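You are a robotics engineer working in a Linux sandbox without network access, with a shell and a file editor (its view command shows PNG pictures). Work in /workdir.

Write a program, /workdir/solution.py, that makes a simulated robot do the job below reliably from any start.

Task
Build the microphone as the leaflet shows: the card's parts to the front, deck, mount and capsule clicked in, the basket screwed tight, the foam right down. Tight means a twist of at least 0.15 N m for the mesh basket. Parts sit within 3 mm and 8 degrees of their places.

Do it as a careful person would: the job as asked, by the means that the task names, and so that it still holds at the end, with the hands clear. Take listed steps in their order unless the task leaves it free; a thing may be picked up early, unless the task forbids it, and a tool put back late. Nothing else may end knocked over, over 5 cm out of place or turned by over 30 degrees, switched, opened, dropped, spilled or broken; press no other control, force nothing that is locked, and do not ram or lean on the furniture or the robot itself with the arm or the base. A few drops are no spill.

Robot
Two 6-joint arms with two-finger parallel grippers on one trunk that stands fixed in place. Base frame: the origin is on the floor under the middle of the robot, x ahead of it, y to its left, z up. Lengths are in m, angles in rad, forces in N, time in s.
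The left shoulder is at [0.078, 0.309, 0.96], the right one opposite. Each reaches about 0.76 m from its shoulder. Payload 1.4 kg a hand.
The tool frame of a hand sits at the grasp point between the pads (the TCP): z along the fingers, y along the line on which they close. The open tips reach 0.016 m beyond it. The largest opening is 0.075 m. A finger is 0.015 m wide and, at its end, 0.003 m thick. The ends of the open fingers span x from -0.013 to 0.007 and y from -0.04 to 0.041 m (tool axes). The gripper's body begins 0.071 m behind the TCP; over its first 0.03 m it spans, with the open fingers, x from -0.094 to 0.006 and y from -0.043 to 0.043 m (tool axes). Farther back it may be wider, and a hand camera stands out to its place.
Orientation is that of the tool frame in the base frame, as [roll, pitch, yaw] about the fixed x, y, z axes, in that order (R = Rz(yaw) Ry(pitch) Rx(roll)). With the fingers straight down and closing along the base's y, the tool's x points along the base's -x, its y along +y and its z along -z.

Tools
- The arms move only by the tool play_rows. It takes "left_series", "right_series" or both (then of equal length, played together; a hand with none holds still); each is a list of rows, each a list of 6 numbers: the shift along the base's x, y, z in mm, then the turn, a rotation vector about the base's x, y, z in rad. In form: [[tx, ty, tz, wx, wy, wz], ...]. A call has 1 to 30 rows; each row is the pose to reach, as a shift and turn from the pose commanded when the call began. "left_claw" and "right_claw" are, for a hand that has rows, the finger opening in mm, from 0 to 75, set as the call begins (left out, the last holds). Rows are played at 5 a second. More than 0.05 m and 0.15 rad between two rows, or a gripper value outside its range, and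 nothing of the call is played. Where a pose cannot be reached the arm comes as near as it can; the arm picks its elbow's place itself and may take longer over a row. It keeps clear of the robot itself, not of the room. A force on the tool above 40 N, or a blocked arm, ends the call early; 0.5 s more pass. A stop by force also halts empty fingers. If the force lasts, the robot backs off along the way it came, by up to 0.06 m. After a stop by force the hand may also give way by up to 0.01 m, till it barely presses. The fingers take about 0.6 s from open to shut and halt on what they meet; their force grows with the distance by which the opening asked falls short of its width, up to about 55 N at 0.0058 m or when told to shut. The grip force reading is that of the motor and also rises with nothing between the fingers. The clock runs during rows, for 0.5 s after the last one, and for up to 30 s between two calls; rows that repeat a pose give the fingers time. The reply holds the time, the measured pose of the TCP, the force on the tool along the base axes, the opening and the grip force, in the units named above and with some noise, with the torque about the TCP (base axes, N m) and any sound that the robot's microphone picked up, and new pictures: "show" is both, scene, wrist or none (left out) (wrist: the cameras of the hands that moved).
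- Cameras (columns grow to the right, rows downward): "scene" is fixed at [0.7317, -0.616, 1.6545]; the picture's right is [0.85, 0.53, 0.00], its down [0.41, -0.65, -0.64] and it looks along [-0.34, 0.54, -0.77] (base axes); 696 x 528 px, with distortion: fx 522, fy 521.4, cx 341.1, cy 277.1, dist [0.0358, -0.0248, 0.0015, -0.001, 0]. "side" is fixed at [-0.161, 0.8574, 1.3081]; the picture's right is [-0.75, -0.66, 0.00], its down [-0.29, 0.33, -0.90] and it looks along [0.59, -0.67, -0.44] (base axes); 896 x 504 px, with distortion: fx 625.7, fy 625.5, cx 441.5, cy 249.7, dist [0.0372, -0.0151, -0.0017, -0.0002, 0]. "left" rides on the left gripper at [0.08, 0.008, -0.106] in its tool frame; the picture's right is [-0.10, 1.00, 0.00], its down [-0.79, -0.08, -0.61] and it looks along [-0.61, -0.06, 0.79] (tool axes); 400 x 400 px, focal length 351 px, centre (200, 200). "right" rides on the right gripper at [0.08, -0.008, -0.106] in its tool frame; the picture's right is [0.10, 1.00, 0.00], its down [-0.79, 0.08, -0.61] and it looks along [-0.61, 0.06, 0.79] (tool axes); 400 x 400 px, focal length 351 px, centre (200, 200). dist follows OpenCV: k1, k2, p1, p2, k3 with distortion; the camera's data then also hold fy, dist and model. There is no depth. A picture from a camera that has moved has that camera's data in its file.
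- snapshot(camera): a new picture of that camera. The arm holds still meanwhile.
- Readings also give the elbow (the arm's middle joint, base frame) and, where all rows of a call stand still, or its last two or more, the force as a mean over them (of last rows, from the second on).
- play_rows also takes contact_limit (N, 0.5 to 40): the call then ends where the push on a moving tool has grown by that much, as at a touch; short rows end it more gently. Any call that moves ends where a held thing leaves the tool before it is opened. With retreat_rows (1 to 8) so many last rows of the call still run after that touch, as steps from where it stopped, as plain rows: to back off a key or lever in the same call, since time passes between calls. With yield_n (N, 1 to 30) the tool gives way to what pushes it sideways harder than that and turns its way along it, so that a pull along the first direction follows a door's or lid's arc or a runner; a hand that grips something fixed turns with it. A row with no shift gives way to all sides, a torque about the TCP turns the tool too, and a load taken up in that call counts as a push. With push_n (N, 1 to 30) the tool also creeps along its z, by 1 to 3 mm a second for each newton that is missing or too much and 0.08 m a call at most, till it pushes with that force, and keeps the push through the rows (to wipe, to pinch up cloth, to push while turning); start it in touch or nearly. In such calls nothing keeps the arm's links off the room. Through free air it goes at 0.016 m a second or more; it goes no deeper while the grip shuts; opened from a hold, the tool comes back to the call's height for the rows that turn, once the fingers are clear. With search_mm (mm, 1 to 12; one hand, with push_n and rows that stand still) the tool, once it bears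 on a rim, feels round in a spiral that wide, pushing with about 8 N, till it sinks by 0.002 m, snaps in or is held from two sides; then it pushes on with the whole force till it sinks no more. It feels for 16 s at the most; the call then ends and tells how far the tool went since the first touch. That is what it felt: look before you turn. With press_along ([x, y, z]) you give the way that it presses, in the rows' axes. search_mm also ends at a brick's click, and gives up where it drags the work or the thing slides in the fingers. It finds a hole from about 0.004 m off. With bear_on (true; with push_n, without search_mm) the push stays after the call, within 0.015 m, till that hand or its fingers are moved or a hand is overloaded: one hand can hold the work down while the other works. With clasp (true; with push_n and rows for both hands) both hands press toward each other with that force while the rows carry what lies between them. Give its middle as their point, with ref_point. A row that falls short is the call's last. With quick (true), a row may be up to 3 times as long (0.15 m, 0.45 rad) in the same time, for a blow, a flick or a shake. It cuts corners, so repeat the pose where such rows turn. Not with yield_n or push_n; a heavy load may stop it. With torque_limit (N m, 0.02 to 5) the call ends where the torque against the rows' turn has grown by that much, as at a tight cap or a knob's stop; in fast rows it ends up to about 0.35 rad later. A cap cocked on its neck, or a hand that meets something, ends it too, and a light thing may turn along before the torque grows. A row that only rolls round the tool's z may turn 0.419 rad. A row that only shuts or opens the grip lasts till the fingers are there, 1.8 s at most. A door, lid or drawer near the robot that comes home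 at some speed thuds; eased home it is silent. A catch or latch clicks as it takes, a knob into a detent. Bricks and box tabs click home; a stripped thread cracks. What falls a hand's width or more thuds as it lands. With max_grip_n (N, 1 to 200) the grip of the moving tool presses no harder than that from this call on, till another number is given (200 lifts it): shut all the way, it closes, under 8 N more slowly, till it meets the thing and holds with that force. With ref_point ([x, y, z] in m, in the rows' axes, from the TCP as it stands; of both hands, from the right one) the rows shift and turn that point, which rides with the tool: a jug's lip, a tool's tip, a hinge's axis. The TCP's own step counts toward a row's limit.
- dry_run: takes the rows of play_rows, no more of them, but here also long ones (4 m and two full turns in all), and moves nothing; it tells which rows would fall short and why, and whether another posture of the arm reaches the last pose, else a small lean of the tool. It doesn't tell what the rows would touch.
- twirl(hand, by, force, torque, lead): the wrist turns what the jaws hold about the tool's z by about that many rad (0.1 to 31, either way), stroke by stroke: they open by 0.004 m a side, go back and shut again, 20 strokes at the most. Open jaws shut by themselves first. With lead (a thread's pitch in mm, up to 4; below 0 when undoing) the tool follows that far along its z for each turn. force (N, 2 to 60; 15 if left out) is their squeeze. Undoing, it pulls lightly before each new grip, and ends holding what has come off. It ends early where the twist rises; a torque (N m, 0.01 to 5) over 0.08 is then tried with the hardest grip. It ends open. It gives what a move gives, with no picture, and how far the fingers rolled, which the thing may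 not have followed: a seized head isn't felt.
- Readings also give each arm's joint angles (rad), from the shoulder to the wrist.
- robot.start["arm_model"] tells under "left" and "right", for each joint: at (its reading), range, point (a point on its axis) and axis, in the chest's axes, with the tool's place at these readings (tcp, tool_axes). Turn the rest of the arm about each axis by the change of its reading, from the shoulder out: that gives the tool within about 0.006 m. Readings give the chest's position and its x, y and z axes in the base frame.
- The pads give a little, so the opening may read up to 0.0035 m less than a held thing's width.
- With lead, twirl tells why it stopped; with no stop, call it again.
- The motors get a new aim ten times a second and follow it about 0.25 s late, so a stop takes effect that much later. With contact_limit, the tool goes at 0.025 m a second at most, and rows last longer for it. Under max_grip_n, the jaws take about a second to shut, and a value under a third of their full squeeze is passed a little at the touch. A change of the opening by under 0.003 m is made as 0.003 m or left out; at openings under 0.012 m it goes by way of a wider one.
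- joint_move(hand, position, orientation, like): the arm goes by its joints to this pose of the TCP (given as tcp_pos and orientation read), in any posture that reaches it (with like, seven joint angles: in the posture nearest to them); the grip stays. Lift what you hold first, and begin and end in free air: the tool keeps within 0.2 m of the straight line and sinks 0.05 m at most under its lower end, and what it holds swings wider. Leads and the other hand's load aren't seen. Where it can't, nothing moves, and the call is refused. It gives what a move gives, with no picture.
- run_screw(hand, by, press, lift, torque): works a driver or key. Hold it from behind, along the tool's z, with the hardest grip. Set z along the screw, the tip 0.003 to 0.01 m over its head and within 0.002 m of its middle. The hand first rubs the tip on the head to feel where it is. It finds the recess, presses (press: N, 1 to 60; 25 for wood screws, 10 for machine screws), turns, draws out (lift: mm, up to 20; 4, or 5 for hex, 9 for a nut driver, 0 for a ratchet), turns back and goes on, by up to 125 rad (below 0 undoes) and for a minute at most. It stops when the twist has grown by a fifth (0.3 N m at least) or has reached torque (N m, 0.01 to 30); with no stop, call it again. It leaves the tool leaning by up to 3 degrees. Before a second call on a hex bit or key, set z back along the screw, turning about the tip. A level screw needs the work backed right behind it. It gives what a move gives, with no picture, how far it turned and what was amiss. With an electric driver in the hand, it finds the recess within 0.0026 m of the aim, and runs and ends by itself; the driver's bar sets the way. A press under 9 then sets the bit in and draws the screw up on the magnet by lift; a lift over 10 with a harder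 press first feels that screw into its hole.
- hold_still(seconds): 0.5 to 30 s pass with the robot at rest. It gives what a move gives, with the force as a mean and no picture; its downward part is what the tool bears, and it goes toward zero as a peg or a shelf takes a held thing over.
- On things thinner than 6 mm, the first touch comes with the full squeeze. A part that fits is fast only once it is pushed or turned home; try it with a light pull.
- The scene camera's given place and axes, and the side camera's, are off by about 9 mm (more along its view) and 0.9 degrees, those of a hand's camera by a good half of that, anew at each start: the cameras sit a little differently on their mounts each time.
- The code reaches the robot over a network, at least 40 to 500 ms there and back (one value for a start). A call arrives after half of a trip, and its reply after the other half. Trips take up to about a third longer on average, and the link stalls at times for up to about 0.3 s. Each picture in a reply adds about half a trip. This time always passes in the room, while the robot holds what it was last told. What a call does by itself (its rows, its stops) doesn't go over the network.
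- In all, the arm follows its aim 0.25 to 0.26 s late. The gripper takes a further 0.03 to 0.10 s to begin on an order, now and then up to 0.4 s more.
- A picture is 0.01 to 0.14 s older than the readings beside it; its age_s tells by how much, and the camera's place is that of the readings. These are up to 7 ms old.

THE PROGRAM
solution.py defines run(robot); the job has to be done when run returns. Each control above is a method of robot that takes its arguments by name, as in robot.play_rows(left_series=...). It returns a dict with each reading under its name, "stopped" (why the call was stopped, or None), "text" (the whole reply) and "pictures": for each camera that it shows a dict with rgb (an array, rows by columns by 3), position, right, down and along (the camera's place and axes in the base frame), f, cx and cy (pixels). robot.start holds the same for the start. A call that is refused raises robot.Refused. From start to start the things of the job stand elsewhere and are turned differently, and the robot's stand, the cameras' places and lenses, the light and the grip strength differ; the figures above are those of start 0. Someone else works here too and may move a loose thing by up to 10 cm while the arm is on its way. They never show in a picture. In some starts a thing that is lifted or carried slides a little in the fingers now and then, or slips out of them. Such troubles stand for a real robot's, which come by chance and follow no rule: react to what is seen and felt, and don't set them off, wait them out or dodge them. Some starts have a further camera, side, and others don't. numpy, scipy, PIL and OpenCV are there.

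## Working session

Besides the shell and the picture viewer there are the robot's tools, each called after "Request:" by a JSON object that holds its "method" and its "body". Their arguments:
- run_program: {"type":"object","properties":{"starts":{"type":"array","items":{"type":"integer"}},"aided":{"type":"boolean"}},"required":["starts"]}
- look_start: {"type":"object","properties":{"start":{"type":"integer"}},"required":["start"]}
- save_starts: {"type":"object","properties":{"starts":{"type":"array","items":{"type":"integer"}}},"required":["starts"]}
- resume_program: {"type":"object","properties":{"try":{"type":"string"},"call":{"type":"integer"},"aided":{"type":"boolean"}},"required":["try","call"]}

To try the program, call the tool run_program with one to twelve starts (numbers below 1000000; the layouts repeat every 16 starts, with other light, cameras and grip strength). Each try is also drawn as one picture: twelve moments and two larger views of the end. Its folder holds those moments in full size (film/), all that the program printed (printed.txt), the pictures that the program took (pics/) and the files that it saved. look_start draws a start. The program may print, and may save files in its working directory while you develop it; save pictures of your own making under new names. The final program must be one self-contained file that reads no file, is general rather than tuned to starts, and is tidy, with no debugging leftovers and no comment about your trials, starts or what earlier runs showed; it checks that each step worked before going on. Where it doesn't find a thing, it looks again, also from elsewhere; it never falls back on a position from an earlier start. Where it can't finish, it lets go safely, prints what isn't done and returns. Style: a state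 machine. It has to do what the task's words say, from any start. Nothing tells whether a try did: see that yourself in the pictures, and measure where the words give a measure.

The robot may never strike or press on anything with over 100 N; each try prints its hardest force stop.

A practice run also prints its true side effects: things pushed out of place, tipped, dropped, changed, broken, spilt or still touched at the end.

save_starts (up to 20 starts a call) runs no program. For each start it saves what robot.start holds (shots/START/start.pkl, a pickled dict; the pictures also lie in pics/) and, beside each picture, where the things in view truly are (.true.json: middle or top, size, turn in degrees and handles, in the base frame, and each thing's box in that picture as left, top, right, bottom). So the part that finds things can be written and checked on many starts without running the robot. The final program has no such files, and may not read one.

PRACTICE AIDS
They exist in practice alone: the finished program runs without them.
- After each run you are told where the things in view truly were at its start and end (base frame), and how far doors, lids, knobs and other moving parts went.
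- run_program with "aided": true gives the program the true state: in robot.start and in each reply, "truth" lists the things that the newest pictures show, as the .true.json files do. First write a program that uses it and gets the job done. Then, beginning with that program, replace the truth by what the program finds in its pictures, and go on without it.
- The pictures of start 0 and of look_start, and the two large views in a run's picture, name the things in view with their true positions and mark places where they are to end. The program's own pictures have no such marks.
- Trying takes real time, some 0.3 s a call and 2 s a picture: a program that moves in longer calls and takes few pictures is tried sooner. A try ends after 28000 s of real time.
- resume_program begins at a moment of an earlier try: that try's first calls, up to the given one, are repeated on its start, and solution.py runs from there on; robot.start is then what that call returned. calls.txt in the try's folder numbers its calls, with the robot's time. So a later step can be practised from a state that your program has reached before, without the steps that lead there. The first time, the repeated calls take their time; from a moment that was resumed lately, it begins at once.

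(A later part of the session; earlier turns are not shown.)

```bash
cd /workdir && cat src/m4_shapes* src/m6_parts* src/m8_bench*
```

```text
# ----------------------------------------------------------------------------- shapes

# Colours as log(red/green), log(blue/green), log(brightness) and local contrast, taken against
# the mat's colour: their middle and their spread.
MAT_COLOUR = np.array([116., 93, 97])
COLOURS = {
    "any": None,
    "mat": ((0, 0, 0.05, 0.01), (0.06, 0.07, 0.25, 0.03)),
    "wood": ((0.15, -0.37, 0.2, 0.12), (0.1, 0.12, 0.45, 0.1)),
    "table": ((0.39, -0.36, -0.05, 0.02), (0.11, 0.11, 0.32, 0.04)),
    "finger": ((0.1, -0.12, -0.8, 0.03), (0.12, 0.12, 0.4, 0.05)),
    "black": ((0.1, 0.01, -0.7, 0.04), (0.12, 0.08, 0.45, 0.07)),
    "hole": ((0.18, 0, -1.7, 0.22), (0.16, 0.1, 0.45, 0.12)),
    "green": ((-0.55, -0.53, -0.25, 0.04), (0.27, 0.15, 0.4, 0.06)),
    "blue": ((-0.44, 0.64, -0.27, 0.03), (0.2, 0.16, 0.38, 0.05)),
    "orange": ((0.57, -0.97, -0.1, 0.07), (0.14, 0.27, 0.35, 0.07)),
    "red": ((0.9, -0.07, -0.2, 0.02), (0.35, 0.1, 0.5, 0.04)),
    "label": ((0.85, -0.08, 0, 0.11), (0.5, 0.12, 0.45, 0.07)),
    "brass": ((0.36, -0.8, -0.35, 0.1), (0.24, 0.4, 0.45, 0.09)),
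    "steel": ((0.08, -0.07, -0.17, 0.12), (0.17, 0.11, 0.5, 0.09)),
    "mesh": ((0.09, -0.06, -0.38, 0.2), (0.18, 0.1, 0.5, 0.1)),
    "white": ((0, -0.1, 0.55, 0.18), (0.13, 0.1, 0.4, 0.09)),
    "paper": ((0.04, -0.14, 0.35, 0.04), (0.11, 0.1, 0.5, 0.07)),
    "slot": ((0.8, -1.15, -0.55, 0.3), (0.2, 0.3, 0.35, 0.08)),
    "yellow": ((0.19, -1.0, -0.2, 0.12), (0.14, 0.35, 0.4, 0.08)),
}
MATERIALS = list(COLOURS)
SHADE = np.float32([0.15, -0.11, -0.8])


class Solid:
    """A convex solid, kept as its planes and as points along its edges."""

    def __init__(self, material, corners, spacing=0.0015):
        corners = np.unique(np.round(corners, 7), axis=0)
        hull = ConvexHull(corners)
        self.material = MATERIALS.index(material)
        self.corners, self.triangles, self.facing = corners, corners[hull.simplices], hull.equations[:, :3]
        self.centre = (corners.min(0) + corners.max(0)) / 2
        self.radius = norm(corners - self.centre).max()
        self.planes = hull.equations[np.unique(np.round(hull.equations * [1, 1, 1, 30], 3), True, axis=0)[1]]
        face, side = np.nonzero(hull.neighbors > np.arange(len(hull.neighbors))[:, None])
        normals = np.stack([hull.equations[face, :3], hull.equations[hull.neighbors[face, side], :3]], 1)
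        a, b = (corners[hull.simplices[face, (side + k) % 3]] for k in (1, 2))
        counts = np.ceil(norm(b - a) / spacing).astype(int) * (norm(normals[:, 0] - normals[:, 1]) > 0.01)
        edge = np.repeat(np.arange(len(a)), counts)
        share = (np.arange(len(edge)) - (np.cumsum(counts) - counts)[edge] + 0.5) / counts[edge]
        self.points = a[edge] + (b - a)[edge] * share[:, None]
        self.tangents, self.normals = unit(b - a)[edge], normals[edge]
        self.sharp = (self.normals[:, 0] * self.normals[:, 1]).sum(1) < 0.85

    def outline(self, eye):
        """Points and directions of the edges that show from the eye."""
        facing = (self.normals * (eye - self.points)[:, None]).sum(2) > 0
        shown = (facing[:, 0] != facing[:, 1]) | (facing[:, 0] & self.sharp)
        return self.points[shown], self.tangents[shown]

    def contains(self, points):
        return (points @ self.planes[:, :3].T + self.planes[:, 3]).max(-1) < 0

    def hit(self, eye, rays):
        """How far along each ray the solid begins, and its normal there."""
        rate = rays @ self.planes[:, :3].T
        reach = -(self.planes[:, :3] @ eye + self.planes[:, 3]) / np.where(np.abs(rate) < 1e-9, 1e-9, rate)
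        entering = np.where(rate < 0, reach, -np.inf)
        enter, leave = entering.max(1), np.where(rate < 0, np.inf, reach).min(1)
        return np.where((enter < leave) & (enter > 0), enter, np.inf), self.planes[entering.argmax(1), :3]


class Shape:
    """The solids that a thing is drawn with, and a ball round them all."""

    def __init__(self, *solids):
        self.solids = solids
        self.corners = np.vstack([solid.corners for solid in solids])
        self.centre = (self.corners.min(0) + self.corners.max(0)) / 2
        self.radius = norm(self.corners - self.centre).max()
        self.outer = self.corners[ConvexHull(self.corners).vertices]
        self.outer = self.outer[::1 + len(self.outer) // 60]


def limits(extent):
    """Both ends of an extent; a single number stands for its negative and itself."""
    return (-extent, extent) if np.isscalar(extent) else extent


def cuboid(material, x, y, z, spacing=0.0015):
    """A box with the given extents in mm."""
    return Solid(material, np.array(list(itertools.product(*map(limits, (x, y, z))))) / 1e3, spacing)


def sheet(outline, y):
    """A paper prism with an outline of (x, z) between two limits of y, in mm."""
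    return Solid("paper", np.array([(x, end, z) for x, z in outline for end in limits(y)]) / 1e3, 0.006)


def lathed(material, profile, pose=np.eye(4), sides=40):
    """The solid that a profile of (radius, height) in mm sweeps about the z axis of a pose."""
    angle = np.arange(sides) * 2 * np.pi / sides
    rings = [np.c_[r * np.cos(angle), r * np.sin(angle), np.full(sides, z)] for r, z in profile]
    return Solid(material, transform(pose, np.vstack(rings) / 1e3))


def drum(material, radius, low, high, pose=np.eye(4), sides=40):
    return lathed(material, [(radius, low), (radius, high)], pose, sides)


def finger_shape(side):
    """One finger with its pad in the plane y = 0."""
    def section(z):
        return [(FINGER_FRONT, 0, z), (FINGER_FRONT, side * finger_thickness(z), z),
                (finger_back(z), 0, z), (finger_back(z), side * 0.002, z)]
    return Shape(*(Solid("finger", section(a) + section(b)) for a, b in ((FINGER_TIP, -0.0097), (-0.0097, -0.064))))


FINGERS = {side: finger_shape(side) for side in (-1, 1)}
MAT_HALF = np.array([0.094, 0.274])
MAT_GRID = np.array([0.047, 0.04893])
BOARD = Shape(cuboid("mat", 93.6, 273.9, (-1, 0), 0.006), cuboid("wood", 100, 280, (-9, -0.05), 0.3))
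RACK_PLACE, HOLDER_PLACE = np.array([-0.045, 0.13, 0]), np.array([-0.045, -0.13, 0])
RACK = Shape(cuboid("wood", 6.6, 21, (0, 9.4)),
             *(cuboid("wood", (1.2 * a, 6.6 * a), (13.5 * b, 21 * b), (9.4, 24.4)) for a in (-1, 1) for b in (-1, 1)))
HOLDER = Shape(cuboid("wood", 9, 12, (0, 11.6)))
LEAFLET = Shape(cuboid("paper", 96.5, 210, (0, 1.5), 0.006), sheet([(-96.5, 1.5), (-95, 1.5), (56.5, 265), (55, 265)], 210),
                *(sheet([(-95, 1.5), (86, 1.5), (24.5, 210)], (y - 1, y + 1)) for y in (-126, 126)))

# A part's frame sits in the middle of its bottom, with z up and its front toward -y.
FOOT = Shape(drum("black", 56, 1.5, 12, sides=64), lathed("black", [(56, 12), (52, 16)], sides=64), drum("steel", 11, 16, 28),
             lathed("steel", [(12.5, 28), (22.5, 42)]), drum("steel", 23, 42, 48), drum("steel", 20.3, 48, 54),
             *(cuboid("brass", (13.5 * a, 18.4 * a), 4.4, (54, 128)) for a in (-1, 1)),
             cuboid("label", 20.2, (-46.1, -25.8), (15, 16.3)))
CARD = Shape(cuboid("green", 16, 1.2, (0, 66)), cuboid("steel", 9, (-12.2, -1.2), (12, 26)),
             *(drum(material, 3.6, 30.8, 43.2, frame((x, -0.0044, 0)), 16)
               for material, x in (("yellow", -0.006), ("blue", 0.006))))
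TUBE = Shape(drum("blue", 22.9, 0, 79.7), drum("any", 20.8, -0.05, 1), drum("any", 20.8, 78.7, 79.75))
DECK = Shape(drum("black", 20.3, 0, 6), drum("steel", 22.8, 6, 15.2), drum("brass", 19.6, 15.2, 21.6),
             drum("black", 11.4, 20.6, 21.63), cuboid("hole", 8.4, 5.9, (20.6, 21.66)))
MOUNT = Shape(Solid("orange", np.array([(a * (8 - cut), b * (5.5 - cut), z) for a in (-1, 1) for b in (-1, 1)
                                        for cut, z in ((1.2, 0), (0, 2), (0, 29))]) / 1e3),
              cuboid("slot", 4.3, 1.7, (28, 29.05)))
CAPSULE = Shape(drum("brass", 16, -4.8, 4.8, frame((0, 0, 0.0273), about(X, np.pi / 2))),
                cuboid("white", 6.9, 4.7, (8.5, 12.6)), cuboid("steel", 4, 1.3, (0, 8.5)))
BASKET = Shape(drum("steel", 22.9, 0, 14), lathed("mesh", [(22.5, 14), (22.5, 60), (20.5, 65), (17, 68), (6, 69.8)]),
               drum("any", 20, -0.05, 1))
FOAM = Shape(lathed("red", [(28.8, 0), (28.8, 50), (26.2, 58.2), (17.4, 63.2)]))


# ----------------------------------------------------------------------------- the kit

ALL_ROUND = np.arange(12) * np.pi / 6
ACROSS_WIDTH, ACROSS_FACES = np.array([0.5, -0.5]) * np.pi, np.array([0, np.pi])
TIP_HALF = 0.0068


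class Holds(NamedTuple):
    """Tool poses in a part's frame, with the width between the fingers and a penalty for each."""
    poses: np.ndarray
    widths: np.ndarray
    penalties: np.ndarray


def hold_poses(azimuth, tilt, along, height):
    """Tool poses with the middle of the fingertips at a height, and so far beyond the part's axis."""
    axes = tool_axes(azimuth, tilt)
    tips = np.stack(np.broadcast_arrays(along * np.cos(azimuth), along * np.sin(azimuth), height), -1)
    return frame(tips - axes[..., 2] * FINGER_TIP, axes)


def hold_rows(width, azimuth, tilt, along, height, penalty):
    return [(pose, width / 1e3, penalty) for pose in hold_poses(azimuth, tilt, along, height)]


def from_above(width, azimuths, floor, overlap, penalty=0.0):
    """Holds whose fingers come down to a floor and cover so much of the part above it; lengths in mm."""
    azimuth, tilt = grid(azimuths, np.radians(np.arange(-30, 51, 10)))
    along = overlap / 2e3 * np.tan(tilt - 0.3)
    return hold_rows(width, azimuth, tilt, along, floor / 1e3 + TIP_HALF * np.abs(np.sin(tilt)), penalty)


def from_aside(width, azimuths, height, past, penalty=0.0, sides=(-1, 1)):
    """Holds whose fingers reach so far past the part's axis at a height; lengths in mm."""
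    azimuth, side, tilt = grid(azimuths, sides, np.radians(np.arange(50, 111, 10)))
    along = side * (past / 1e3 - TIP_HALF * np.abs(np.cos(tilt)))
    return hold_rows(width, azimuth, side * tilt, along, np.full(len(tilt), height / 1e3), penalty)


def moved(holds, motions, penalty=0.0):
    """The holds, and their images under motions that leave the gripped faces the same."""
    return holds + [(motion @ pose, width, own + penalty) for motion in motions for pose, width, own in holds]


def post(radius, low, high, pose=np.eye(4)):
    return Block(pose @ frame(Z * (low + high) / 2e3), np.array([radius, radius, (high - low) / 2]) / 1e3, True)


def brick(x, y, z):
    return box_between(*np.transpose([limits(extent) for extent in (x, y, z)]) / 1e3)


def tipped(shape, angle=90, roll=0):
    """The pose of a shape on the ground at the origin, rolled about its axis and then tipped forward; in degrees."""
    pose = turned(X, np.radians(angle)) @ turned(Z, np.radians(roll)) @ frame(-shape.centre)
    return shifted(pose, -Z * transform(pose, shape.corners)[:, 2].min())


class Mark:
    """A dark rectangle in a round face at the top of a part, and the turns that change nothing else; in mm."""

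    def __init__(self, half, surround, height, contrast, turns):
        points = np.transpose(grid(*(np.linspace(-a, a, 19) for a in surround), [height]))
        points = points[norm(points[:, :2] / surround) <= 1]
        inside = (np.abs(points[:, :2]) < half).all(1)
        self.points, self.weights = points / 1e3, ~inside / (~inside).sum() - inside / inside.sum()
        self.area, self.contrast, self.turns = 4e-6 * np.prod(half), contrast, np.array(turns)


class Part:
    """One part of the microphone: how it looks, how to hold it and where it belongs.

    turns lists the poses that leave it unchanged, rests the ways it is laid on level ground, leans the other
    ways it may lie there, nests its places on the board. It sits on its base at the height seat. On the way there it passes the mouths of its guides at
    those heights above the seat, and from engaged downward it stays in them by itself; all three in mm.
    It is gripped with the force squeeze, or only up to its width if that is 0, and clicks in at the force click.
    """

    def __init__(self, name, shape, hull, holds, turns, rests, base=None, seat=0, mouths=(0,), engaged=0, squeeze=25,
                 click=0, weight=0, nests=(), leans=(), mark=None):
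        self.name, self.shape, self.hull, self.turns, self.rests = name, shape, hull, np.array(turns), rests
        self.holds = Holds(*map(np.array, zip(*holds)))
        self.base, self.seat, self.mouths, self.engaged = base, seat / 1e3, np.array(mouths) / 1e3, engaged / 1e3
        self.squeeze, self.click, self.weight, self.nests, self.leans, self.mark = squeeze, click, weight, nests, leans, mark
        self.skin = np.vstack([block.skin() for block in hull])
        self.round = len(turns) > 2
        self.pose = None

    def home(self):
        return self.base.pose @ frame(Z * self.seat)

    def middle(self):
        return transform(self.pose, self.shape.centre)

    def is_guided(self):
        """Whether the part stands in line with its home, no higher than the first of its mouths."""
        if not self.base or self.base.pose is None or self.pose is None:
            return False
        local = inverse(self.home()) @ self.likest(self.pose, self.home())
        return norm(local[:2, 3]) < 0.008 and local[2, 2] > 0.95 and -0.006 < local[2, 3] < self.mouths[0] + 0.004

    def rise(self):
        """How far the part stands above its home."""
        return (inverse(self.home()) @ self.likest(self.pose, self.home()))[2, 3]

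    def way_home(self):
        """Poses on the part's way down through its guides."""
        return self.home() @ frame(Z * np.arange(0, self.mouths[0] + 0.003, 0.002)[:, None])

    def balls(self, pose):
        return np.c_[transform(pose, self.skin), np.zeros(len(self.skin))]

    def likest(self, pose, model):
        """The same pose of the part, described as nearly like a model pose as its symmetry allows."""
        poses = pose @ self.turns
        pose = poses[(poses[:, :3, :3] * model[:3, :3]).sum((1, 2)).argmax()]
        return pose @ turned(Z, heading((inverse(pose) @ model)[:2, 0])) if self.round else pose


def end_for_end(length):
    return frame(Z * length / 1e3, about(X, np.pi))


def kit():
    """The parts in the leaflet's order."""
    standing, half_turns, all_turns = np.eye(4), turned(Z, ACROSS_FACES), turned(Z, ALL_ROUND)
    disc = frame(Z * 0.0273)
    foot = Part("foot", FOOT,
                [post(56, 0, 11.6), post(23, 11.6, 53), *(brick(x, 4.4, (53, 128)) for x in ((13.5, 18.4), (-18.4, -13.5)))],
                from_above(36.8, ACROSS_WIDTH, 98, 24), [standing], [standing], squeeze=55, weight=13.3)
    card = Part("card", CARD, [brick(16, 1.2, (0, 66)), brick(9.6, (-12.4, 0), (6, 42))],
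                from_above(2.4, ACROSS_FACES, 52, 12) + from_above(32, ACROSS_WIDTH, 42, 20, 0.5)
                + [hold for height in (8, 15, 22, 30, 37, 44)
                   for hold in from_aside(32, ACROSS_WIDTH, height, min(7, 14.8 - height / 4.1), abs(height - 37) / 40)],
                [standing], [tipped(CARD, 104), tipped(CARD, -90)],
                foot, 54, [74], 57, 20, nests=frame(RACK_PLACE, about(Z, ACROSS_WIDTH)),
                leans=[tipped(CARD, 52), tipped(CARD, 90, 58), tipped(CARD, 90, -58)])
    tube = Part("tube", TUBE, [post(23, 0, 80)],
                moved(from_above(45.8, ALL_ROUND, 54, 24) + from_aside(45.8, ALL_ROUND, 56, 12), [end_for_end(79.7)]),
                [*all_turns, *(all_turns @ end_for_end(79.7))], [standing, tipped(TUBE)], foot, 48, [80, 6])
    deck = Part("deck", DECK, [post(23, 0, 15.2), post(19.6, 15.2, 21.6)], from_above(45.6, ALL_ROUND, 8, 8),
                half_turns, [standing], tube, 74, [6], 2, 55, 24,
                leans=[tipped(DECK, 180)], mark=Mark((8.3, 5.8), (10.3, 10.3), 21, 0.4, turned(Z, np.radians(np.arange(-90, 90, 1.5)))))
    mount = Part("mount", MOUNT, [brick(8, 5.5, (0, 29))],
                 from_above(16, ACROSS_WIDTH, 16, 12) + from_above(11, ACROSS_FACES, 16, 12)
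                 + moved(from_aside(16, ACROSS_WIDTH, 21, 3.7) + from_aside(11, ACROSS_FACES, 21, 6), [end_for_end(29)]),
                 half_turns, [standing, tipped(MOUNT), tipped(MOUNT, 90, 90)], deck, 10, [12], 5, 50, 18,
                 mark=Mark((4.3, 1.7), (7.5, 4.6), 29, 0.25, [standing, end_for_end(29)]))
    capsule = Part("capsule", CAPSULE, [post(16, -4.8, 4.8, disc @ turned(X, np.pi / 2)), brick(7, 4.7, (0, 13))],
                   from_above(32, ACROSS_WIDTH, 19, 16) + from_above(9.6, ACROSS_FACES, 24, 16, 0.5)
                   + moved(from_aside(32, ACROSS_WIDTH, 27, 3),
                           disc @ turned(Y, np.radians([-40, -20, 20, 40, 140, 160, 180, 200, 220])) @ inverse(disc), 1.0),
                   half_turns, [tipped(CAPSULE)], mount, 21, [8], 4, 40, 18,
                   nests=[frame(HOLDER_PLACE + Z * 0.0035, about(Z, np.pi / 2))])
    basket = Part("basket", BASKET, [post(23, 0, 70)],
                  from_above(45, ALL_ROUND, 40, 20) + moved(from_aside(45, ALL_ROUND, 42, 12), [end_for_end(66)]),
                  all_turns, [standing, tipped(BASKET)], deck, 16, [59, 8], 3.5, 14)
    foam = Part("foam", FOAM, [post(29, 0, 64)], from_above(57.6, ALL_ROUND, 30, 20) + from_aside(57.6, ALL_ROUND, 35, 14),
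                all_turns, [standing, tipped(FOAM)], basket, 16, [54], 46, 0)
    return [foot, card, tube, deck, mount, capsule, basket, foam]


# ----------------------------------------------------------------------------- the bench

UNSEEN_ROOM = [TABLE_TOP, box_between((0.29, -1, 0), (1.2, 1, 0.9)),
               box_between((0.38, 0.15, 0), (1.2, 1, 1.03)), box_between((0.38, -1, 0), (1.2, -0.4, 1.03))]
BOARD_HULL = [brick(100, 280, (-50, 0)), brick(6.6, 21, (0, 24.5)).moved(frame(RACK_PLACE)),
              brick(9, 12, (0, 11.6)).moved(frame(HOLDER_PLACE))]
LEAFLET_HULL = [brick((-8, 4), 213, (-3, 310)).moved(frame((-0.0965, 0, 0), about(Y, 0.52))), brick((-40, 88), 128, (0, 210))]
IN_HAND = np.array([0.003, 0.0005, 0.003, 0.03, 0.08, 0.03])
IN_PLACE = np.array([0.0003, 0.0003, 0.0004, 0.004, 0.004, 0.01])
SEATING = np.array([0.0007, 0.0007, 0.004, 0.03, 0.03, 0.03])
FOOT_SLIDE = np.array([0.002, 0.002, 0.0002, 0.002, 0.002, 0.03])
FROM_AFAR, FROM_NEAR = (14, 7, 4, 2.5), (7, 4, 2.5)


class Match(NamedTuple):
    """How well the pictures bear out a thing's edges and its colours, from 0 to 1, and how many edge points show."""
    edges: float
    points: int
    colours: float

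    @property
    def quality(self):
        return self.edges ** 0.5 * self.colours ** 0.25

    def merit(self):
        return self.edges ** 2 * np.sqrt(self.colours * self.points)


def colour_agreement(views, things):
    """For each thing, how well the pixels that should show it suit its materials."""
    pixels = COARSE_PIXELS[1::2, 1::2].reshape(-1, 2)
    sums, counts = np.zeros((2, len(things)))
    for view in views:
        _, thing, material, _ = cast(view.rays(pixels), scene_in(view, things))
        hit = thing >= 0
        sums += np.bincount(thing[hit], view.likeness(material[hit], pixels[hit, None], True)[:, 0], len(things))
        counts += np.bincount(thing[hit], minlength=len(things))
    return sums / np.maximum(counts, 1)


class Bench:
    """What is known about the things on the bench, kept up to date from the hands' cameras."""

    def __init__(self, rig):
        self.rig = rig
        self.tint = {hand: MAT_COLOUR for hand in HANDS}
        self.board = self.leaflet = None
        self.furniture = UNSEEN_ROOM
        self.parts = kit()
        self.foot = self.parts[0]
        self.built = [self.foot]
        self.lost = []

    def holder(self, part):
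        return next((arm for arm in self.rig.arms.values() if arm.held is part), None)

    def standing(self, without=()):
        """The parts whose places are known and that no hand holds."""
        return [p for p in self.parts if p.pose is not None and p not in without and not self.holder(p)]

    def beneath(self, part):
        """The built parts other than this one."""
        return [other for other in self.built if other is not part]

    def open_clips(self, part):
        """How many of the clips from the foot up to this part have not caught."""
        return sum(bool(other.click) for other in self.parts[:self.parts.index(part) + 1]) - self.rig.clips()

    def microphone(self):
        """All that is built, as one part in the foot's frame."""
        whole = copy.copy(self.foot)
        whole.shape = Shape(*(Solid(MATERIALS[solid.material], transform(inverse(whole.pose) @ part.pose, solid.corners))
                              for part in self.built for solid in part.shape.solids))
        return whole

    def place(self, part, pose):
        """Note a part's pose; the foot takes along what is built on it."""
        for other in self.built[1:] if part is self.foot else ():
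            other.pose = rigid(pose @ inverse(part.pose) @ other.pose)
        part.pose = pose

    def lose(self, part):
        if part not in self.lost:
            self.lost.append(part)

    def blocks(self, without=()):
        """All that is in the way, with room for the lost parts wherever they may have got to."""
        blocks = [block.moved(part.pose) for part in self.standing(without) for block in part.hull]
        for part in (part for part in self.lost if part not in without):
            top = max(p.pose[2, 3] + 2 * p.shape.radius for p in self.built) if part is self.foot else MAT + 0.08
            blocks.append(box_between((*(part.pose[:2, 3] - 0.13), TABLE), (*(part.pose[:2, 3] + 0.13), top)))
        return self.furniture + blocks

    @staticmethod
    def load(arm):
        return arm.held.balls(arm.grip) if arm.held else None

    def body(self, arm, q=None):
        """Balls that cover an arm with what it holds."""
        balls = [finger_balls(arm.opening)[::4], finger_balls(WIDE_OPEN)[::3], hand_balls(arm)]
        balls += [self.load(arm)] * bool(arm.held)
        return placed_balls(arm, arm.joints() if q is None else q, np.vstack(balls))

    def space(self, arm, without=()):
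        return Space(arm, self.blocks(without), self.body(self.rig.other(arm)), load=self.load(arm))

    def fixtures(self):
        things = [fixed(self.board, BOARD), fixed(self.board @ frame(RACK_PLACE), RACK),
                  fixed(self.board @ frame(HOLDER_PLACE), HOLDER)]
        return things if self.leaflet is None else [*things, fixed(self.leaflet, LEAFLET)]

    def finder(self, views, wanted, others=()):
        """A finder for the wanted parts among all that is known."""
        known = self.standing(wanted)
        shelves = [BOARD_HULL[0].moved(self.board)] + [p.hull[0].moved(p.pose) for p in known if p is self.foot]
        return Finder(views, [*self.fixtures(), *others, *(fixed(part.pose, part.shape) for part in known)], shelves)

    def views(self, *arms):
        """New views from these arms, and the stances of both."""
        pictures = self.rig.photograph(*arms)
        stances = {arm: Stance(arm) for arm in self.rig.arms.values()}
        return [View(stances[arm], pictures[arm.hand], self.tint[arm.hand]) for arm in arms], stances

    def calibrate(self, views):
        """Find the mat, and from it the arms' errors and the cameras' tints. Returns the fit and how well it matched."""
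        board = loose(find_board(views), BOARD, [0.04, 0.04, 0, 0, 0, 0.08])
        unknowns = [u for view in views for u in view.stance.unknowns] + board.unknowns
        sights = [(view, [board, *view.fingers], []) for view in views]
        pixels = np.transpose(grid(np.arange(4, 400, 8), np.arange(4, LOWEST_ROW, 8)))
        for stages in ((120, 70), (40, 25, 25)):
            Fit([(view, [board], []) for view in views], unknowns, stages)
            for hand in HANDS:
                own = [(view, things) for view, things, _ in sights if view.stance.arm.hand == hand]
                mat = np.vstack([view.rgb[pixels[:, 1], pixels[:, 0]][cast(view.rays(pixels), scene_in(view, things))[2] == 1]
                                 for view, things in own])
                self.tint[hand] = np.median(mat, 0) if len(mat) > 100 else MAT_COLOUR
                for view, _ in own:
                    view.balance(self.tint[hand])
        fit = Fit(sights, unknowns, (14, 14, 9, 6, 4, 3, 2.5))
        self.board = rigid(board.pose())
        return fit, min(np.median([fit.agreement(board, view)[0] for view in views if view.stance.arm.hand == hand])
                        for hand in HANDS)

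    def steady(self, views):
        """Correct the places of these views by the mat."""
        board, *fixtures = self.fixtures()
        Fit([(view, [board, *view.fingers], fixtures) for view in views],
            [u for view in views for u in view.stance.unknowns], FROM_NEAR)
        return views

    def placings(self, stances, spreads):
        """Every part as a thing to fit: in a hand, on the foot, or at rest; spreads gives their freedom."""
        foot_shift = Unknown(spreads.get(self.foot, FOOT_SLIDE))
        things = {}
        for part in self.parts:
            arm = self.holder(part)
            if arm:
                things[part] = stances[arm].carrying(lambda x, grip=arm.grip: small_motion(x) @ grip,
                                                     [Unknown(spreads.get(part, IN_HAND))], part.shape)
            elif part.pose is not None:
                spread = np.zeros(6) if part is self.foot else spreads.get(part, IN_PLACE)
                own = loose(part.pose, part.shape, spread, pivot=part.shape.centre)
                things[part] = own if part not in self.built else Placed(
                    lambda x, y, place=own.place, foot=self.foot.pose: nudged(foot, x) @ inverse(foot) @ place(y),
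                    [foot_shift, *own.unknowns], part.shape)
        return things

    def _match(self, views, stances, parts, spreads, stages):
        """Fit these parts to the views. Returns their matches, the fit, and all parts as fitted things."""
        things = self.placings(stances, spreads)
        board, *fixtures = self.fixtures()
        matched, looking = [things[part] for part in parts], [view.stance for view in views]
        hiding = fixtures + [thing for part, thing in things.items() if part not in parts]
        hiding += [finger for stance in stances.values() if stance not in looking for finger in stance.fingers()]
        traced = [*matched, board, *(finger for view in views for finger in view.fingers)]
        fit = Fit([(view, traced, hiding) for view in views], [u for thing in looking + matched for u in thing.unknowns], stages)
        colours = colour_agreement(views, traced + hiding)
        return {part: Match(*fit.agreement(thing), colour) for part, thing, colour in zip(parts, matched, colours)}, fit, things

    def _suppose(self, part, pose, stances):
        arm = self.holder(part)
        if arm:
            arm.grip = rigid(inverse(stances[arm].pose()) @ pose)
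        else:
            part.pose = rigid(pose)

    def examine(self, arms, parts, spreads=None, stages=FROM_AFAR, trials=()):
        """Look from these arms and correct the poses of these parts. Returns how well each one matched.

        trials are further poses in which the first part may be.
        """
        views, stances = self.views(*arms)
        outcomes = [self._match(views, stances, parts, spreads or {}, stages)]
        if len(trials):
            finder = self.finder(views, parts[:1], [finger for stance in stances.values() for finger in stance.fingers()])
            for pose in finder.likeliest(parts[0], trials):
                self._suppose(parts[0], pose, stances)
                outcomes.append(self._match(views, stances, parts, spreads or {}, stages))
        merits = [matches[parts[0]].merit() for matches, _, _ in outcomes]
        matches, fit, things = outcomes[np.argmax([1.1 * merits[0], *merits[1:]])]
        fit.apply()
        for arm in arms:
            arm.trim = small_motion(stances[arm].unknowns[1].value)
        for part, thing in things.items():
            self._suppose(part, thing.pose(), stances)
        return matches
```

```bash
cd /workdir && cat src/m9_choose* src/ma_hands*
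```

```text
# ----------------------------------------------------------------------------- choosing holds

LOOKING_OPENING, SPARE_OPENING, RELEASE_OPENING = 0.018, 0.007, 0.008
STANDOFF, LIFT, HOVER = 0.05, 0.04, 0.012
STROKE_STEP, STROKE_OPENING, TAMPING_OPENING = 0.1, 0.014, 0.008
MOST_GIVE = 0.115


def backed_off(tools, distance):
    """Tool poses drawn away from a part, half upward and half backward."""
    return shifted(tools, unit(Z - tools[..., :3, 2]) * distance)


def lean(tools):
    """How far the fingers point away from straight down."""
    return np.arccos(np.clip(-tools[..., 2, 2], -1, 1))


class Transfer(NamedTuple):
    """An arm, a hold on a part, and where the part goes with it: to a goal on the mat, or else home.

    The hold is given for the part after one of its turns. With through it can press the part right in.
    """
    cost: float
    arm: Arm
    hold: np.ndarray
    width: float
    goal: np.ndarray = None
    turn: np.ndarray = np.eye(4)
    through: bool = False


def cheapest(moves):
    return min((move for move in moves if np.isfinite(move.cost)), key=lambda move: move.cost, default=None)


class Chooser:
    """Finds the arm and the hold for a part's next move; a part in a hand keeps both."""

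    def __init__(self, bench, part):
        self.bench, self.part, self.blocks = bench, part, bench.blocks([part])
        self.holder = bench.holder(part)
        self.arms, self.holds = list(bench.rig.arms.values()), part.holds
        if self.holder:
            self.arms = [self.holder]
            self.holds = Holds(inverse(self.holder.grip)[None], np.array([self.holder.opening]), np.zeros(1))

    def _rate(self, arm, stages, wanted):
        """What it costs to pass through the stages, each a table of tool poses by hold with the fingers' play."""
        solved = [arm.solve(tools) for tools, _ in stages]
        room = np.min([room for _, room in solved], 0)
        usable = wanted & (room > (0.02 if self.holder else 0.08))
        gap = np.full(room.shape, 0.02)
        for (q, _), (_, play) in zip(solved, stages):
            for width in np.unique(self.holds.widths):
                rows = usable & (self.holds.widths == width)
                if rows.any():
                    space = Space(arm, self.blocks, opening=min(width + play, WIDE_OPEN))
                    gap[rows] = np.minimum(gap[rows], space.clearance(q[rows]))
            usable &= gap > (-0.003 if self.holder else 0.0008)
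        return np.where(usable, 0.12 / np.maximum(room, 0.08) + 0.002 / (np.maximum(gap, -0.0015) + 0.002), np.inf)

    def _give(self, arm, tools, force):
        """How far the arm gives under a force along the part's axis, as a share of what the robot puts up with."""
        if not force:
            return np.zeros(tools.shape[:-2])
        return force * compliance(arm.solve(tools)[0], inverse(self.holds.poses)[:, :3, 3]) / MOST_GIVE

    def resting(self, arm, poses, wanted=True):
        """Costs of taking the part up from these poses, or of putting it down there, by pose and hold."""
        tools = poses[:, None] @ self.holds.poses
        stages = [(tools, SPARE_OPENING), (backed_off(tools, 0.012), SPARE_OPENING),
                  (backed_off(tools, 0.028), SPARE_OPENING), (backed_off(tools, STANDOFF), LOOKING_OPENING),
                  (shifted(tools, Z * LIFT), 0)]
        give = self._give(arm, tools, 1.15 * self.part.weight)
        return self._rate(arm, stages, wanted & (give < 1)) + self.holds.penalties + 0.5 * (1 + tools[..., 2, 2]) + 2 * give ** 2

    def taking(self, arm):
        return np.zeros(1) if self.holder else self.resting(arm, self.part.pose[None])[0]

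    def homing(self, arm, turns, wanted=True):
        """Costs of bringing the part to its home, by turn and hold, and which of them can press it right in."""
        part = self.part
        tools = (part.home() @ turns)[:, None] @ self.holds.poses
        upright = wanted & ((turns[:, None] @ self.holds.poses)[..., 2, 3] > part.shape.centre[2] - 0.014)
        give, costs = self._give(arm, tools, part.click), []
        for rise, allowed in ((0, upright & (lean(tools) < (0.55 if part.click else 0.75))), (part.engaged, upright)):
            low = shifted(tools, Z * rise)
            stages = [(low, 0), (low, RELEASE_OPENING), (backed_off(low, 0.04), RELEASE_OPENING),
                      (shifted(tools, Z * (part.mouths[0] + HOVER)), 0)]
            costs.append(self._rate(arm, stages, allowed) + 1.5 * np.minimum(lean(tools), 0.8) ** 2)
        through = np.isfinite(costs[0])
        return np.where(through, costs[0] + 1.5 * give ** 2, costs[1] + 5), through

    def straight_home(self, turns=None):
        turns, moves = self.part.turns if turns is None else turns, []
        for arm in self.arms:
            taking = self.taking(arm)
            costs, through = self.homing(arm, turns, np.isfinite(taking))
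            turn, hold = np.unravel_index((costs + taking).argmin(), costs.shape)
            moves.append(Transfer(costs[turn, hold] + taking[hold], arm, turns[turn] @ self.holds.poses[hold],
                                  self.holds.widths[hold], None, turns[turn], through[turn, hold]))
        return cheapest(moves)

    def to_one_of(self, poses, costs):
        """The cheapest way to put the part down in one of these poses, which have costs of their own."""
        moves = []
        for arm in self.arms if len(poses) else ():
            taking = self.taking(arm)
            total = self.resting(arm, poses, np.isfinite(taking) & np.isfinite(costs)[:, None]) + taking + costs[:, None]
            goal, hold = np.unravel_index(total.argmin(), total.shape)
            moves.append(Transfer(total[goal, hold], arm, self.holds.poses[hold], self.holds.widths[hold], poses[goal]))
        return cheapest(moves)

    def room_at(self, poses):
        """How far the part would stay from the things round it, in each of these poses on the mat."""
        raised = np.maximum(transform(poses, self.part.skin), [-1, -1, MAT + 0.004])
        return np.min([block.distance(raised).min(-1) for block in self.blocks if block.top() > MAT + 0.003], 0)

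    def spots(self):
        """The part's ways of lying, each at a few places on the mat that are well apart and have room for it."""
        x, y = grid(np.linspace(-0.06, 0.06, 5), np.linspace(-0.24, 0.24, 25))
        places = frame(transform(self.bench.board, np.c_[x, y, 0 * x]))
        chosen = []
        for attitude in attitudes(self.part, self.part.rests):
            options = places @ attitude
            corners = transform(inverse(self.bench.board) @ options, self.part.skin)
            merit = np.minimum(self.room_at(options), 0.04) - 0.1 * norm(places[:, :2, 3] - (0.35, 0))
            merit[(self.room_at(options) < 0.012) | (np.abs(corners[..., :2]) > MAT_HALF).any((1, 2))] = -np.inf
            for _ in range(8):
                if np.isfinite(merit.max()):
                    chosen.append(options[merit.argmax()])
                    merit[norm(options[:, :3, 3] - chosen[-1][:3, 3]) < 0.05] = -np.inf
        return np.reshape(chosen, (-1, 4, 4))

    def by_way_of_the_mat(self):
        """A move to a pose on the mat from which the part can go straight home, or else to a roomier one."""
        part, poses = self.part, self.spots()
        if not part.round:
            poses = (poses[:, None] @ part.turns).reshape(-1, 4, 4)
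        onward = 30 + 10 * norm(poses[:, :2, 3] - (0.35, 0))
        for arm in self.arms if len(poses) else ():
            homing = self.homing(arm, part.turns)[0].min(0)
            onward = np.minimum(onward, (self.resting(arm, poses, np.isfinite(homing)) + homing).min(1))
        return self.to_one_of(poses, onward + 2.0 * (poses[:, 2, 2] > 0.9) * (part.shape is MOUNT))

    def putting_down(self):
        """A move of the held part to a near place on the mat."""
        poses = (self.spots()[:, None] @ self.part.turns).reshape(-1, 4, 4)
        return self.to_one_of(poses, 5 * norm(poses[:, :3, 3] - self.holder.pose()[:3, 3]))

    def next_move(self):
        return self.straight_home() or self.by_way_of_the_mat()

    def tamping(self):
        """The arm and the tool pose that have the fingertips' front edges on the middle of the part's top."""
        part, options = self.part, []
        azimuth, tilt = grid(ALL_ROUND if part.round else ACROSS_WIDTH, np.radians(np.arange(15, 61, 5)))
        top = part.shape.corners[:, 2].max()
        tools = part.pose @ hold_poses(azimuth, tilt, TIP_HALF * np.cos(tilt), top + TIP_HALF * np.sin(tilt))
        for arm in self.arms:
            q, room = arm.solve(shifted(tools, Z * np.array([0.03, 0, -part.rise()])[:, None, None]))
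            gaps = Space(arm, self.blocks, opening=TAMPING_OPENING).clearance(q.reshape(-1, 6)).reshape(room.shape)
            costs = np.where((room.min(0) > 0.05) & (gaps.min(0) > 0.001), tilt + 0.05 / room.min(0), np.inf)
            options.append((costs.min(), arm, tools[costs.argmin()]))
        cost, arm, tool = min(options, key=lambda option: option[0])
        if np.isinf(cost):
            raise Trouble(f"no hand can push the {part.name}")
        return arm, tool

    def screwing_stroke(self):
        """The arm and the tool poses, relative to the part's place, for the longest clockwise stroke round it."""
        place, best = self.part.pose[:3, 3], (0.5, None, None)
        for arm, tilt in itertools.product(self.arms, np.radians(np.arange(15, 46, 5))):
            azimuths = heading(place - SHOULDER[arm.hand]) + np.arange(12, -13, -1) * STROKE_STEP
            tilts = np.full(len(azimuths), tilt)
            holds = hold_poses(azimuths, tilts, 0.013 * np.tan(tilts - 0.2), 0.027)
            q, room = arm.solve(shifted(holds, place))
            gaps = Space(arm, self.blocks, opening=self.holds.widths[0] + STROKE_OPENING).clearance(q)
            calm = np.abs(np.gradient(q[:, 1:4], axis=0)).max(1) < 0.65 * STROKE_STEP
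            runs = itertools.groupby(range(len(q)), (calm & (room > 0.18) & (gaps > 0.01)).__getitem__)
            run = max((list(run) for usable, run in runs if usable), key=len, default=[])
            if len(run) > 3:
                best = max(best, (len(run) * STROKE_STEP - 1.3 * tilt + 1.2, arm, holds[run]), key=lambda option: option[0])
        return best[1:]

    def _awkwardness(self, poses):
        """How badly the foot would stand in these poses, for the arms' reach and for room."""
        far = norm(poses[..., None, :2, 3] - np.array([SHOULDER[hand][:2] for hand in HANDS]))
        return 25 * far.max(-1) + 10 * far.min(-1) + 25 * np.maximum(0.03 - self.room_at(poses), 0)

    def _rehearse(self, foot_pose):
        """How many parts would have no way home, with the foot in this pose."""
        parts, stuck = self.bench.parts, 0
        poses = [part.pose for part in parts]
        self.part.pose = foot_pose
        for part in parts[1:]:
            move = Chooser(self.bench, part).next_move()
            stuck += 1 if move is None else 0.3 * (move.cost > 30)
            part.pose = part.home()
        for part, pose in zip(parts, poses):
            part.pose = pose
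        return stuck

    def building_site(self):
        """The pose of the foot at which the arms work best: near them, and turned to suit the way the card lies."""
        yaw = -np.pi / 2 if self.bench.parts[1].pose[2, 2] > 0.9 else np.pi / 2
        x, y = grid(np.linspace(-0.035, 0.035, 6), np.linspace(-0.1, 0.1, 15))
        poses = self.bench.board @ frame(np.c_[x, y, 0 * x], about(Z, yaw))
        poses = poses[self.room_at(poses) > 0.009]
        poses = np.vstack([poses, frame(self.part.pose[None, :3, 3], self.bench.board[:3, :3] @ about(Z, yaw))])
        tried = []
        for pose in distinct(poses[np.argsort(self._awkwardness(poses))], self.part.turns, ORIGIN, 0.025, 1, 5):
            tried.append((self._rehearse(pose), pose))
            if not tried[-1][0]:
                break
        return min(tried, key=lambda option: option[0])[1]

    def toward(self, site):
        """A move of the foot that brings it nearer to a pose; None if it is near enough or no move helps."""
        def remoteness(poses):
            return 40 * norm(poses[..., :2, 3] - site[:2, 3]) + 4 * np.abs(heading((inverse(site) @ poses)[..., :2, 0]))

        x, y, yaw = grid((-0.02, 0, 0.02), (-0.03, 0, 0.03), np.radians(np.arange(-120, 121, 15)))
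        poses = nudged(site, np.c_[x, y, 0 * x, 0 * x, 0 * x, yaw])
        gains = remoteness(self.part.pose) - remoteness(poses)
        roomy = (self.room_at(poses) > 0.009) | ((x == 0) & (y == 0))
        on_board = (np.abs(transform(inverse(self.bench.board), poses[:, :3, 3])[:, 0]) < 0.045) | ((x == 0) & (y == 0))
        return self.to_one_of(poses, np.where((gains > 0.8) & roomy & on_board, -gains, np.inf))


# ----------------------------------------------------------------------------- handling

SOFT_GRIP = 0.0035
GOOD_MATCH = 0.5
PARKED = {hand: frame((0.24, 0.38 * np.sign(SHOULDER[hand][1]), 1.0), tool_axes(0, 0.1)) for hand in HANDS}


class Lost(Trouble):
    """A part is not where it was thought to be."""

    def __init__(self, part):
        super().__init__(f"the {part.name} is not where it was expected")
        self.part = part


class Hands:
    """Moves the arms about, and picks parts up and puts them down."""

    def __init__(self, bench):
        self.bench, self.rig = bench, bench.rig

    def go(self, arm, q, clear_way=True):
        """Move by a free route; the other arm makes way if it has to."""
        route = self.bench.space(arm).route(arm.joints(), q)
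        if route is None and clear_way:
            self.park(self.rig.other(arm))
            route = self.bench.space(arm).route(arm.joints(), q)
        if route is None:
            raise Trouble("there is no free route")
        self.rig.follow(arm, sampled(route, 0.025 if arm.held else 0.04))
        self.check_grip(arm)

    def reach(self, arm, pose):
        self.go(arm, arm.joints_for(pose))

    def park(self, arm):
        q = arm.solve(PARKED[arm.hand])[0]
        if travel(arm.joints(), q) > 0.03:
            self.go(arm, q, clear_way=False)
        if not arm.held and arm.opening < WIDE_OPEN - 0.005:
            self.rig.grip(arm, WIDE_OPEN)

    def get_ready(self, arm, opening=WIDE_OPEN):
        """Give an empty hand the bench to itself, and set its fingers where there is room to."""
        self.park(self.rig.other(arm))
        if Space(arm, self.bench.blocks(), opening=min(opening, WIDE_OPEN)).clearance(arm.joints()[None])[0] < 0.003:
            self.park(arm)
        if abs(arm.opening - opening) > 0.003:
            self.rig.grip(arm, opening)

    def withdraw(self, arm, distance=0.04):
        """Draw the open fingers away from what lies between them."""
        pose = arm.pose()
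        ways = unit([Z - pose[:3, 2], Z - 3 * pose[:3, 2], -pose[:3, 2], Z, Z - X, 0.3 * Z - X])
        for goal in shifted(pose, np.vstack([ways, ways / 2]) * distance):
            if arm.solve(goal)[1] > -0.01:
                self.rig.glide(arm, goal, 0.007)
                return

    def watch(self, arm, point, poses, across):
        """Bring the other hand's camera to see a point from aside and across a direction, clear of this arm at these poses."""
        watcher = self.rig.other(arm)
        q, sight = camera_poses(watcher, point, (0.17, 0.3), (200, 150), 5000)
        eyes = (watcher.pose(q) @ watcher.camera_seat())[:, :3, 3]
        bodies = [self.bench.body(arm, arm.solve(pose)[0]) for pose in poses]
        other = tuple(np.concatenate(part) for part in zip(*bodies))
        cost = (8 * norm(eyes - point) + 2.5 * (unit(sight[:, :2]) @ unit(across[:2])) ** 2 + 4 * (sight[:, 2] + 0.42) ** 2
                + 0.5 * travel(watcher.joints(), q))
        order = np.argsort(cost)
        order = order[Space(watcher, self.bench.blocks(), other).clearance(q[order]) > 0.028]
        if not len(order):
            raise Trouble("the other hand finds no place to look from")
        self.go(watcher, q[order[0]], clear_way=False)
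        return watcher

    @staticmethod
    def is_gripping(arm):
        return arm.opening > 0.4 * min(arm.width, 0.012)

    def check_grip(self, arm):
        """Make sure that the fingers have not closed on nothing."""
        if arm.held and not self.is_gripping(arm):
            raise Trouble(f"the {arm.held.name} slipped out")

    def opening_for(self, arm, part, tool, width):
        """The widest opening for the fingers that the things round a part allow."""
        q = arm.solve(backed_off(tool, np.array([[0], [0.015]])))[0]
        spares = np.array([LOOKING_OPENING, 0.014, 0.01, SPARE_OPENING])
        gaps = np.array([Space(arm, self.bench.blocks([part]), opening=min(width + spare, WIDE_OPEN)).clearance(q).min()
                         for spare in spares])
        return width + spares[np.argmax(gaps >= np.minimum(0.3 * spares, gaps[-1] - 0.0003))]

    def take(self, part, move):
        """Grip a part with the hold chosen for a move."""
        arm, bench = move.arm, self.bench
        self.get_ready(arm, move.width + LOOKING_OPENING)
        part.pose = part.pose @ inverse(move.turn)
        self.reach(arm, backed_off(part.pose @ move.hold, STANDOFF))
        if part.is_guided():
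            seen = bench.examine([arm], [part, *bench.beneath(part)], {part: SEATING})
        else:
            seen = bench.examine([arm], [part], {part: AT_REST})
        if seen[part].quality < GOOD_MATCH:
            raise Lost(part)
        tool = part.pose @ move.hold
        opening = self.opening_for(arm, part, tool, move.width)
        self.rig.grip(arm, opening)
        self.rig.glide(arm, backed_off(tool, 0.018))
        self.rig.settle(arm, backed_off(tool, 0.016), Z * 0.01, 0.001)
        self.rig.glide(arm, backed_off(tool, 0.001), 0.004)
        there = self.rig.settle(arm, tool, Z * 0.01, 0.0008) < 0.004
        grip = inverse(arm.pose()) @ part.pose
        if there:
            self.rig.grip(arm, 0 if part.squeeze else move.width - SOFT_GRIP, part.squeeze or 200)
        if not there or part.squeeze and abs(arm.opening - move.width + 0.0009) > min(0.004, 0.4 * move.width):
            self.rig.grip(arm, opening)
            self.withdraw(arm)
            raise Lost(part)
        arm.held, arm.width = part, arm.opening
        arm.grip = shifted(grip, -Y * transform(grip, move.hold[:3, 3])[1])

    def lift(self, arm, height=LIFT):
        arm.burden = 1.1 * arm.held.weight
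        self.rig.glide(arm, shifted(arm.pose(), Z * height), 0.006, free=False)
        arm.burden = arm.held.weight
        self.check_grip(arm)

    def find_in_hand(self, arm, arms=None):
        """Measure how the part sits in the hand, also after it has slid. Returns whether it shows there."""
        part, arms, grip = arm.held, arms or [arm], arm.grip
        if self.bench.examine(arms, [part])[part].quality > 0.65:
            return True
        x, z, turn = grid(np.linspace(-0.016, 0.016, 9), np.linspace(-0.016, 0.016, 9), np.linspace(-0.6, 0.6, 9))
        slides = frame(Z * 0.01) @ frame(np.c_[x, 0 * x, z], about(Y, turn)) @ frame(-Z * 0.01)
        shows = self.bench.examine(arms, [part], trials=arm.pose() @ slides @ grip)[part].quality > 0.4
        arm.grip = arm.grip if shows else grip
        return shows

    def let_go(self, arm, play=RELEASE_OPENING):
        part = arm.held
        self.rig.relax(arm)
        part.pose = arm.pose() @ arm.grip
        self.rig.grip(arm, arm.opening + play + 0.001)
        arm.held = None
        self.withdraw(arm)

    def put(self, arm, pose):
        """Set the held part down."""
        part = arm.held
        self.reach(arm, shifted(pose @ inverse(arm.grip), Z * 0.025))
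        if part is not self.bench.foot:
            self.find_in_hand(arm)
        tool = pose @ inverse(arm.grip)
        self.rig.glide(arm, shifted(tool, Z * 0.008), 0.005)
        self.rig.settle(arm, shifted(tool, Z * 0.006), arm.grip[:3, 3], 0.002, 3)
        self.rig.glide(arm, shifted(tool, -Z * 0.003), 0.002, free=False)
        self.let_go(arm)
        part.pose = frame((*part.pose[:2, 3], pose[2, 3]), pose[:3, :3])
        if self.bench.examine([arm], [part], {part: AT_REST * [1, 1, 1, 1, 1, 1.5]}, (25, *FROM_AFAR))[part].quality < GOOD_MATCH:
            raise Lost(part)

    def lay_down(self, arm):
        """Get rid of the held part at a near place on the mat."""
        move = Chooser(self.bench, arm.held).putting_down()
        if move is None:
            raise Trouble(f"there is no place to put the {arm.held.name}")
        self.put(arm, move.goal)

    def come_clear(self, arm):
        """After a trouble: see what the hand still holds, and raise it from whatever it is near."""
        if not arm.burden:
            self.rig.relax(arm)
        part, shows = arm.held, True
        if part:
            shows = self.is_gripping(arm) and (part is self.bench.foot or self.find_in_hand(arm))
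            part.pose = arm.pose() @ arm.grip
            if not self.is_gripping(arm) or not (shows or part.squeeze):
                arm.held, arm.burden = None, 0.0
                self.bench.lose(part)
        if arm.held and part.is_guided():
            if part.rise() < part.engaged + 0.002:
                self.let_go(arm)
            else:
                self.lift(arm, part.mouths[0] + HOVER - part.rise())
        space = self.bench.space(arm, self.bench.lost)
        exits = [q for q in space.exits(arm.joints()) if space.is_free(arm.joints(), q, 0.01)]
        if exits and arm.pose()[2, 3] < MAT + 0.13:
            self.rig.follow(arm, sampled([arm.joints(), max(exits, key=lambda q: arm.pose(q)[2, 3])], 0.015))
        if arm.held and not shows:
            self.lay_down(arm)
```

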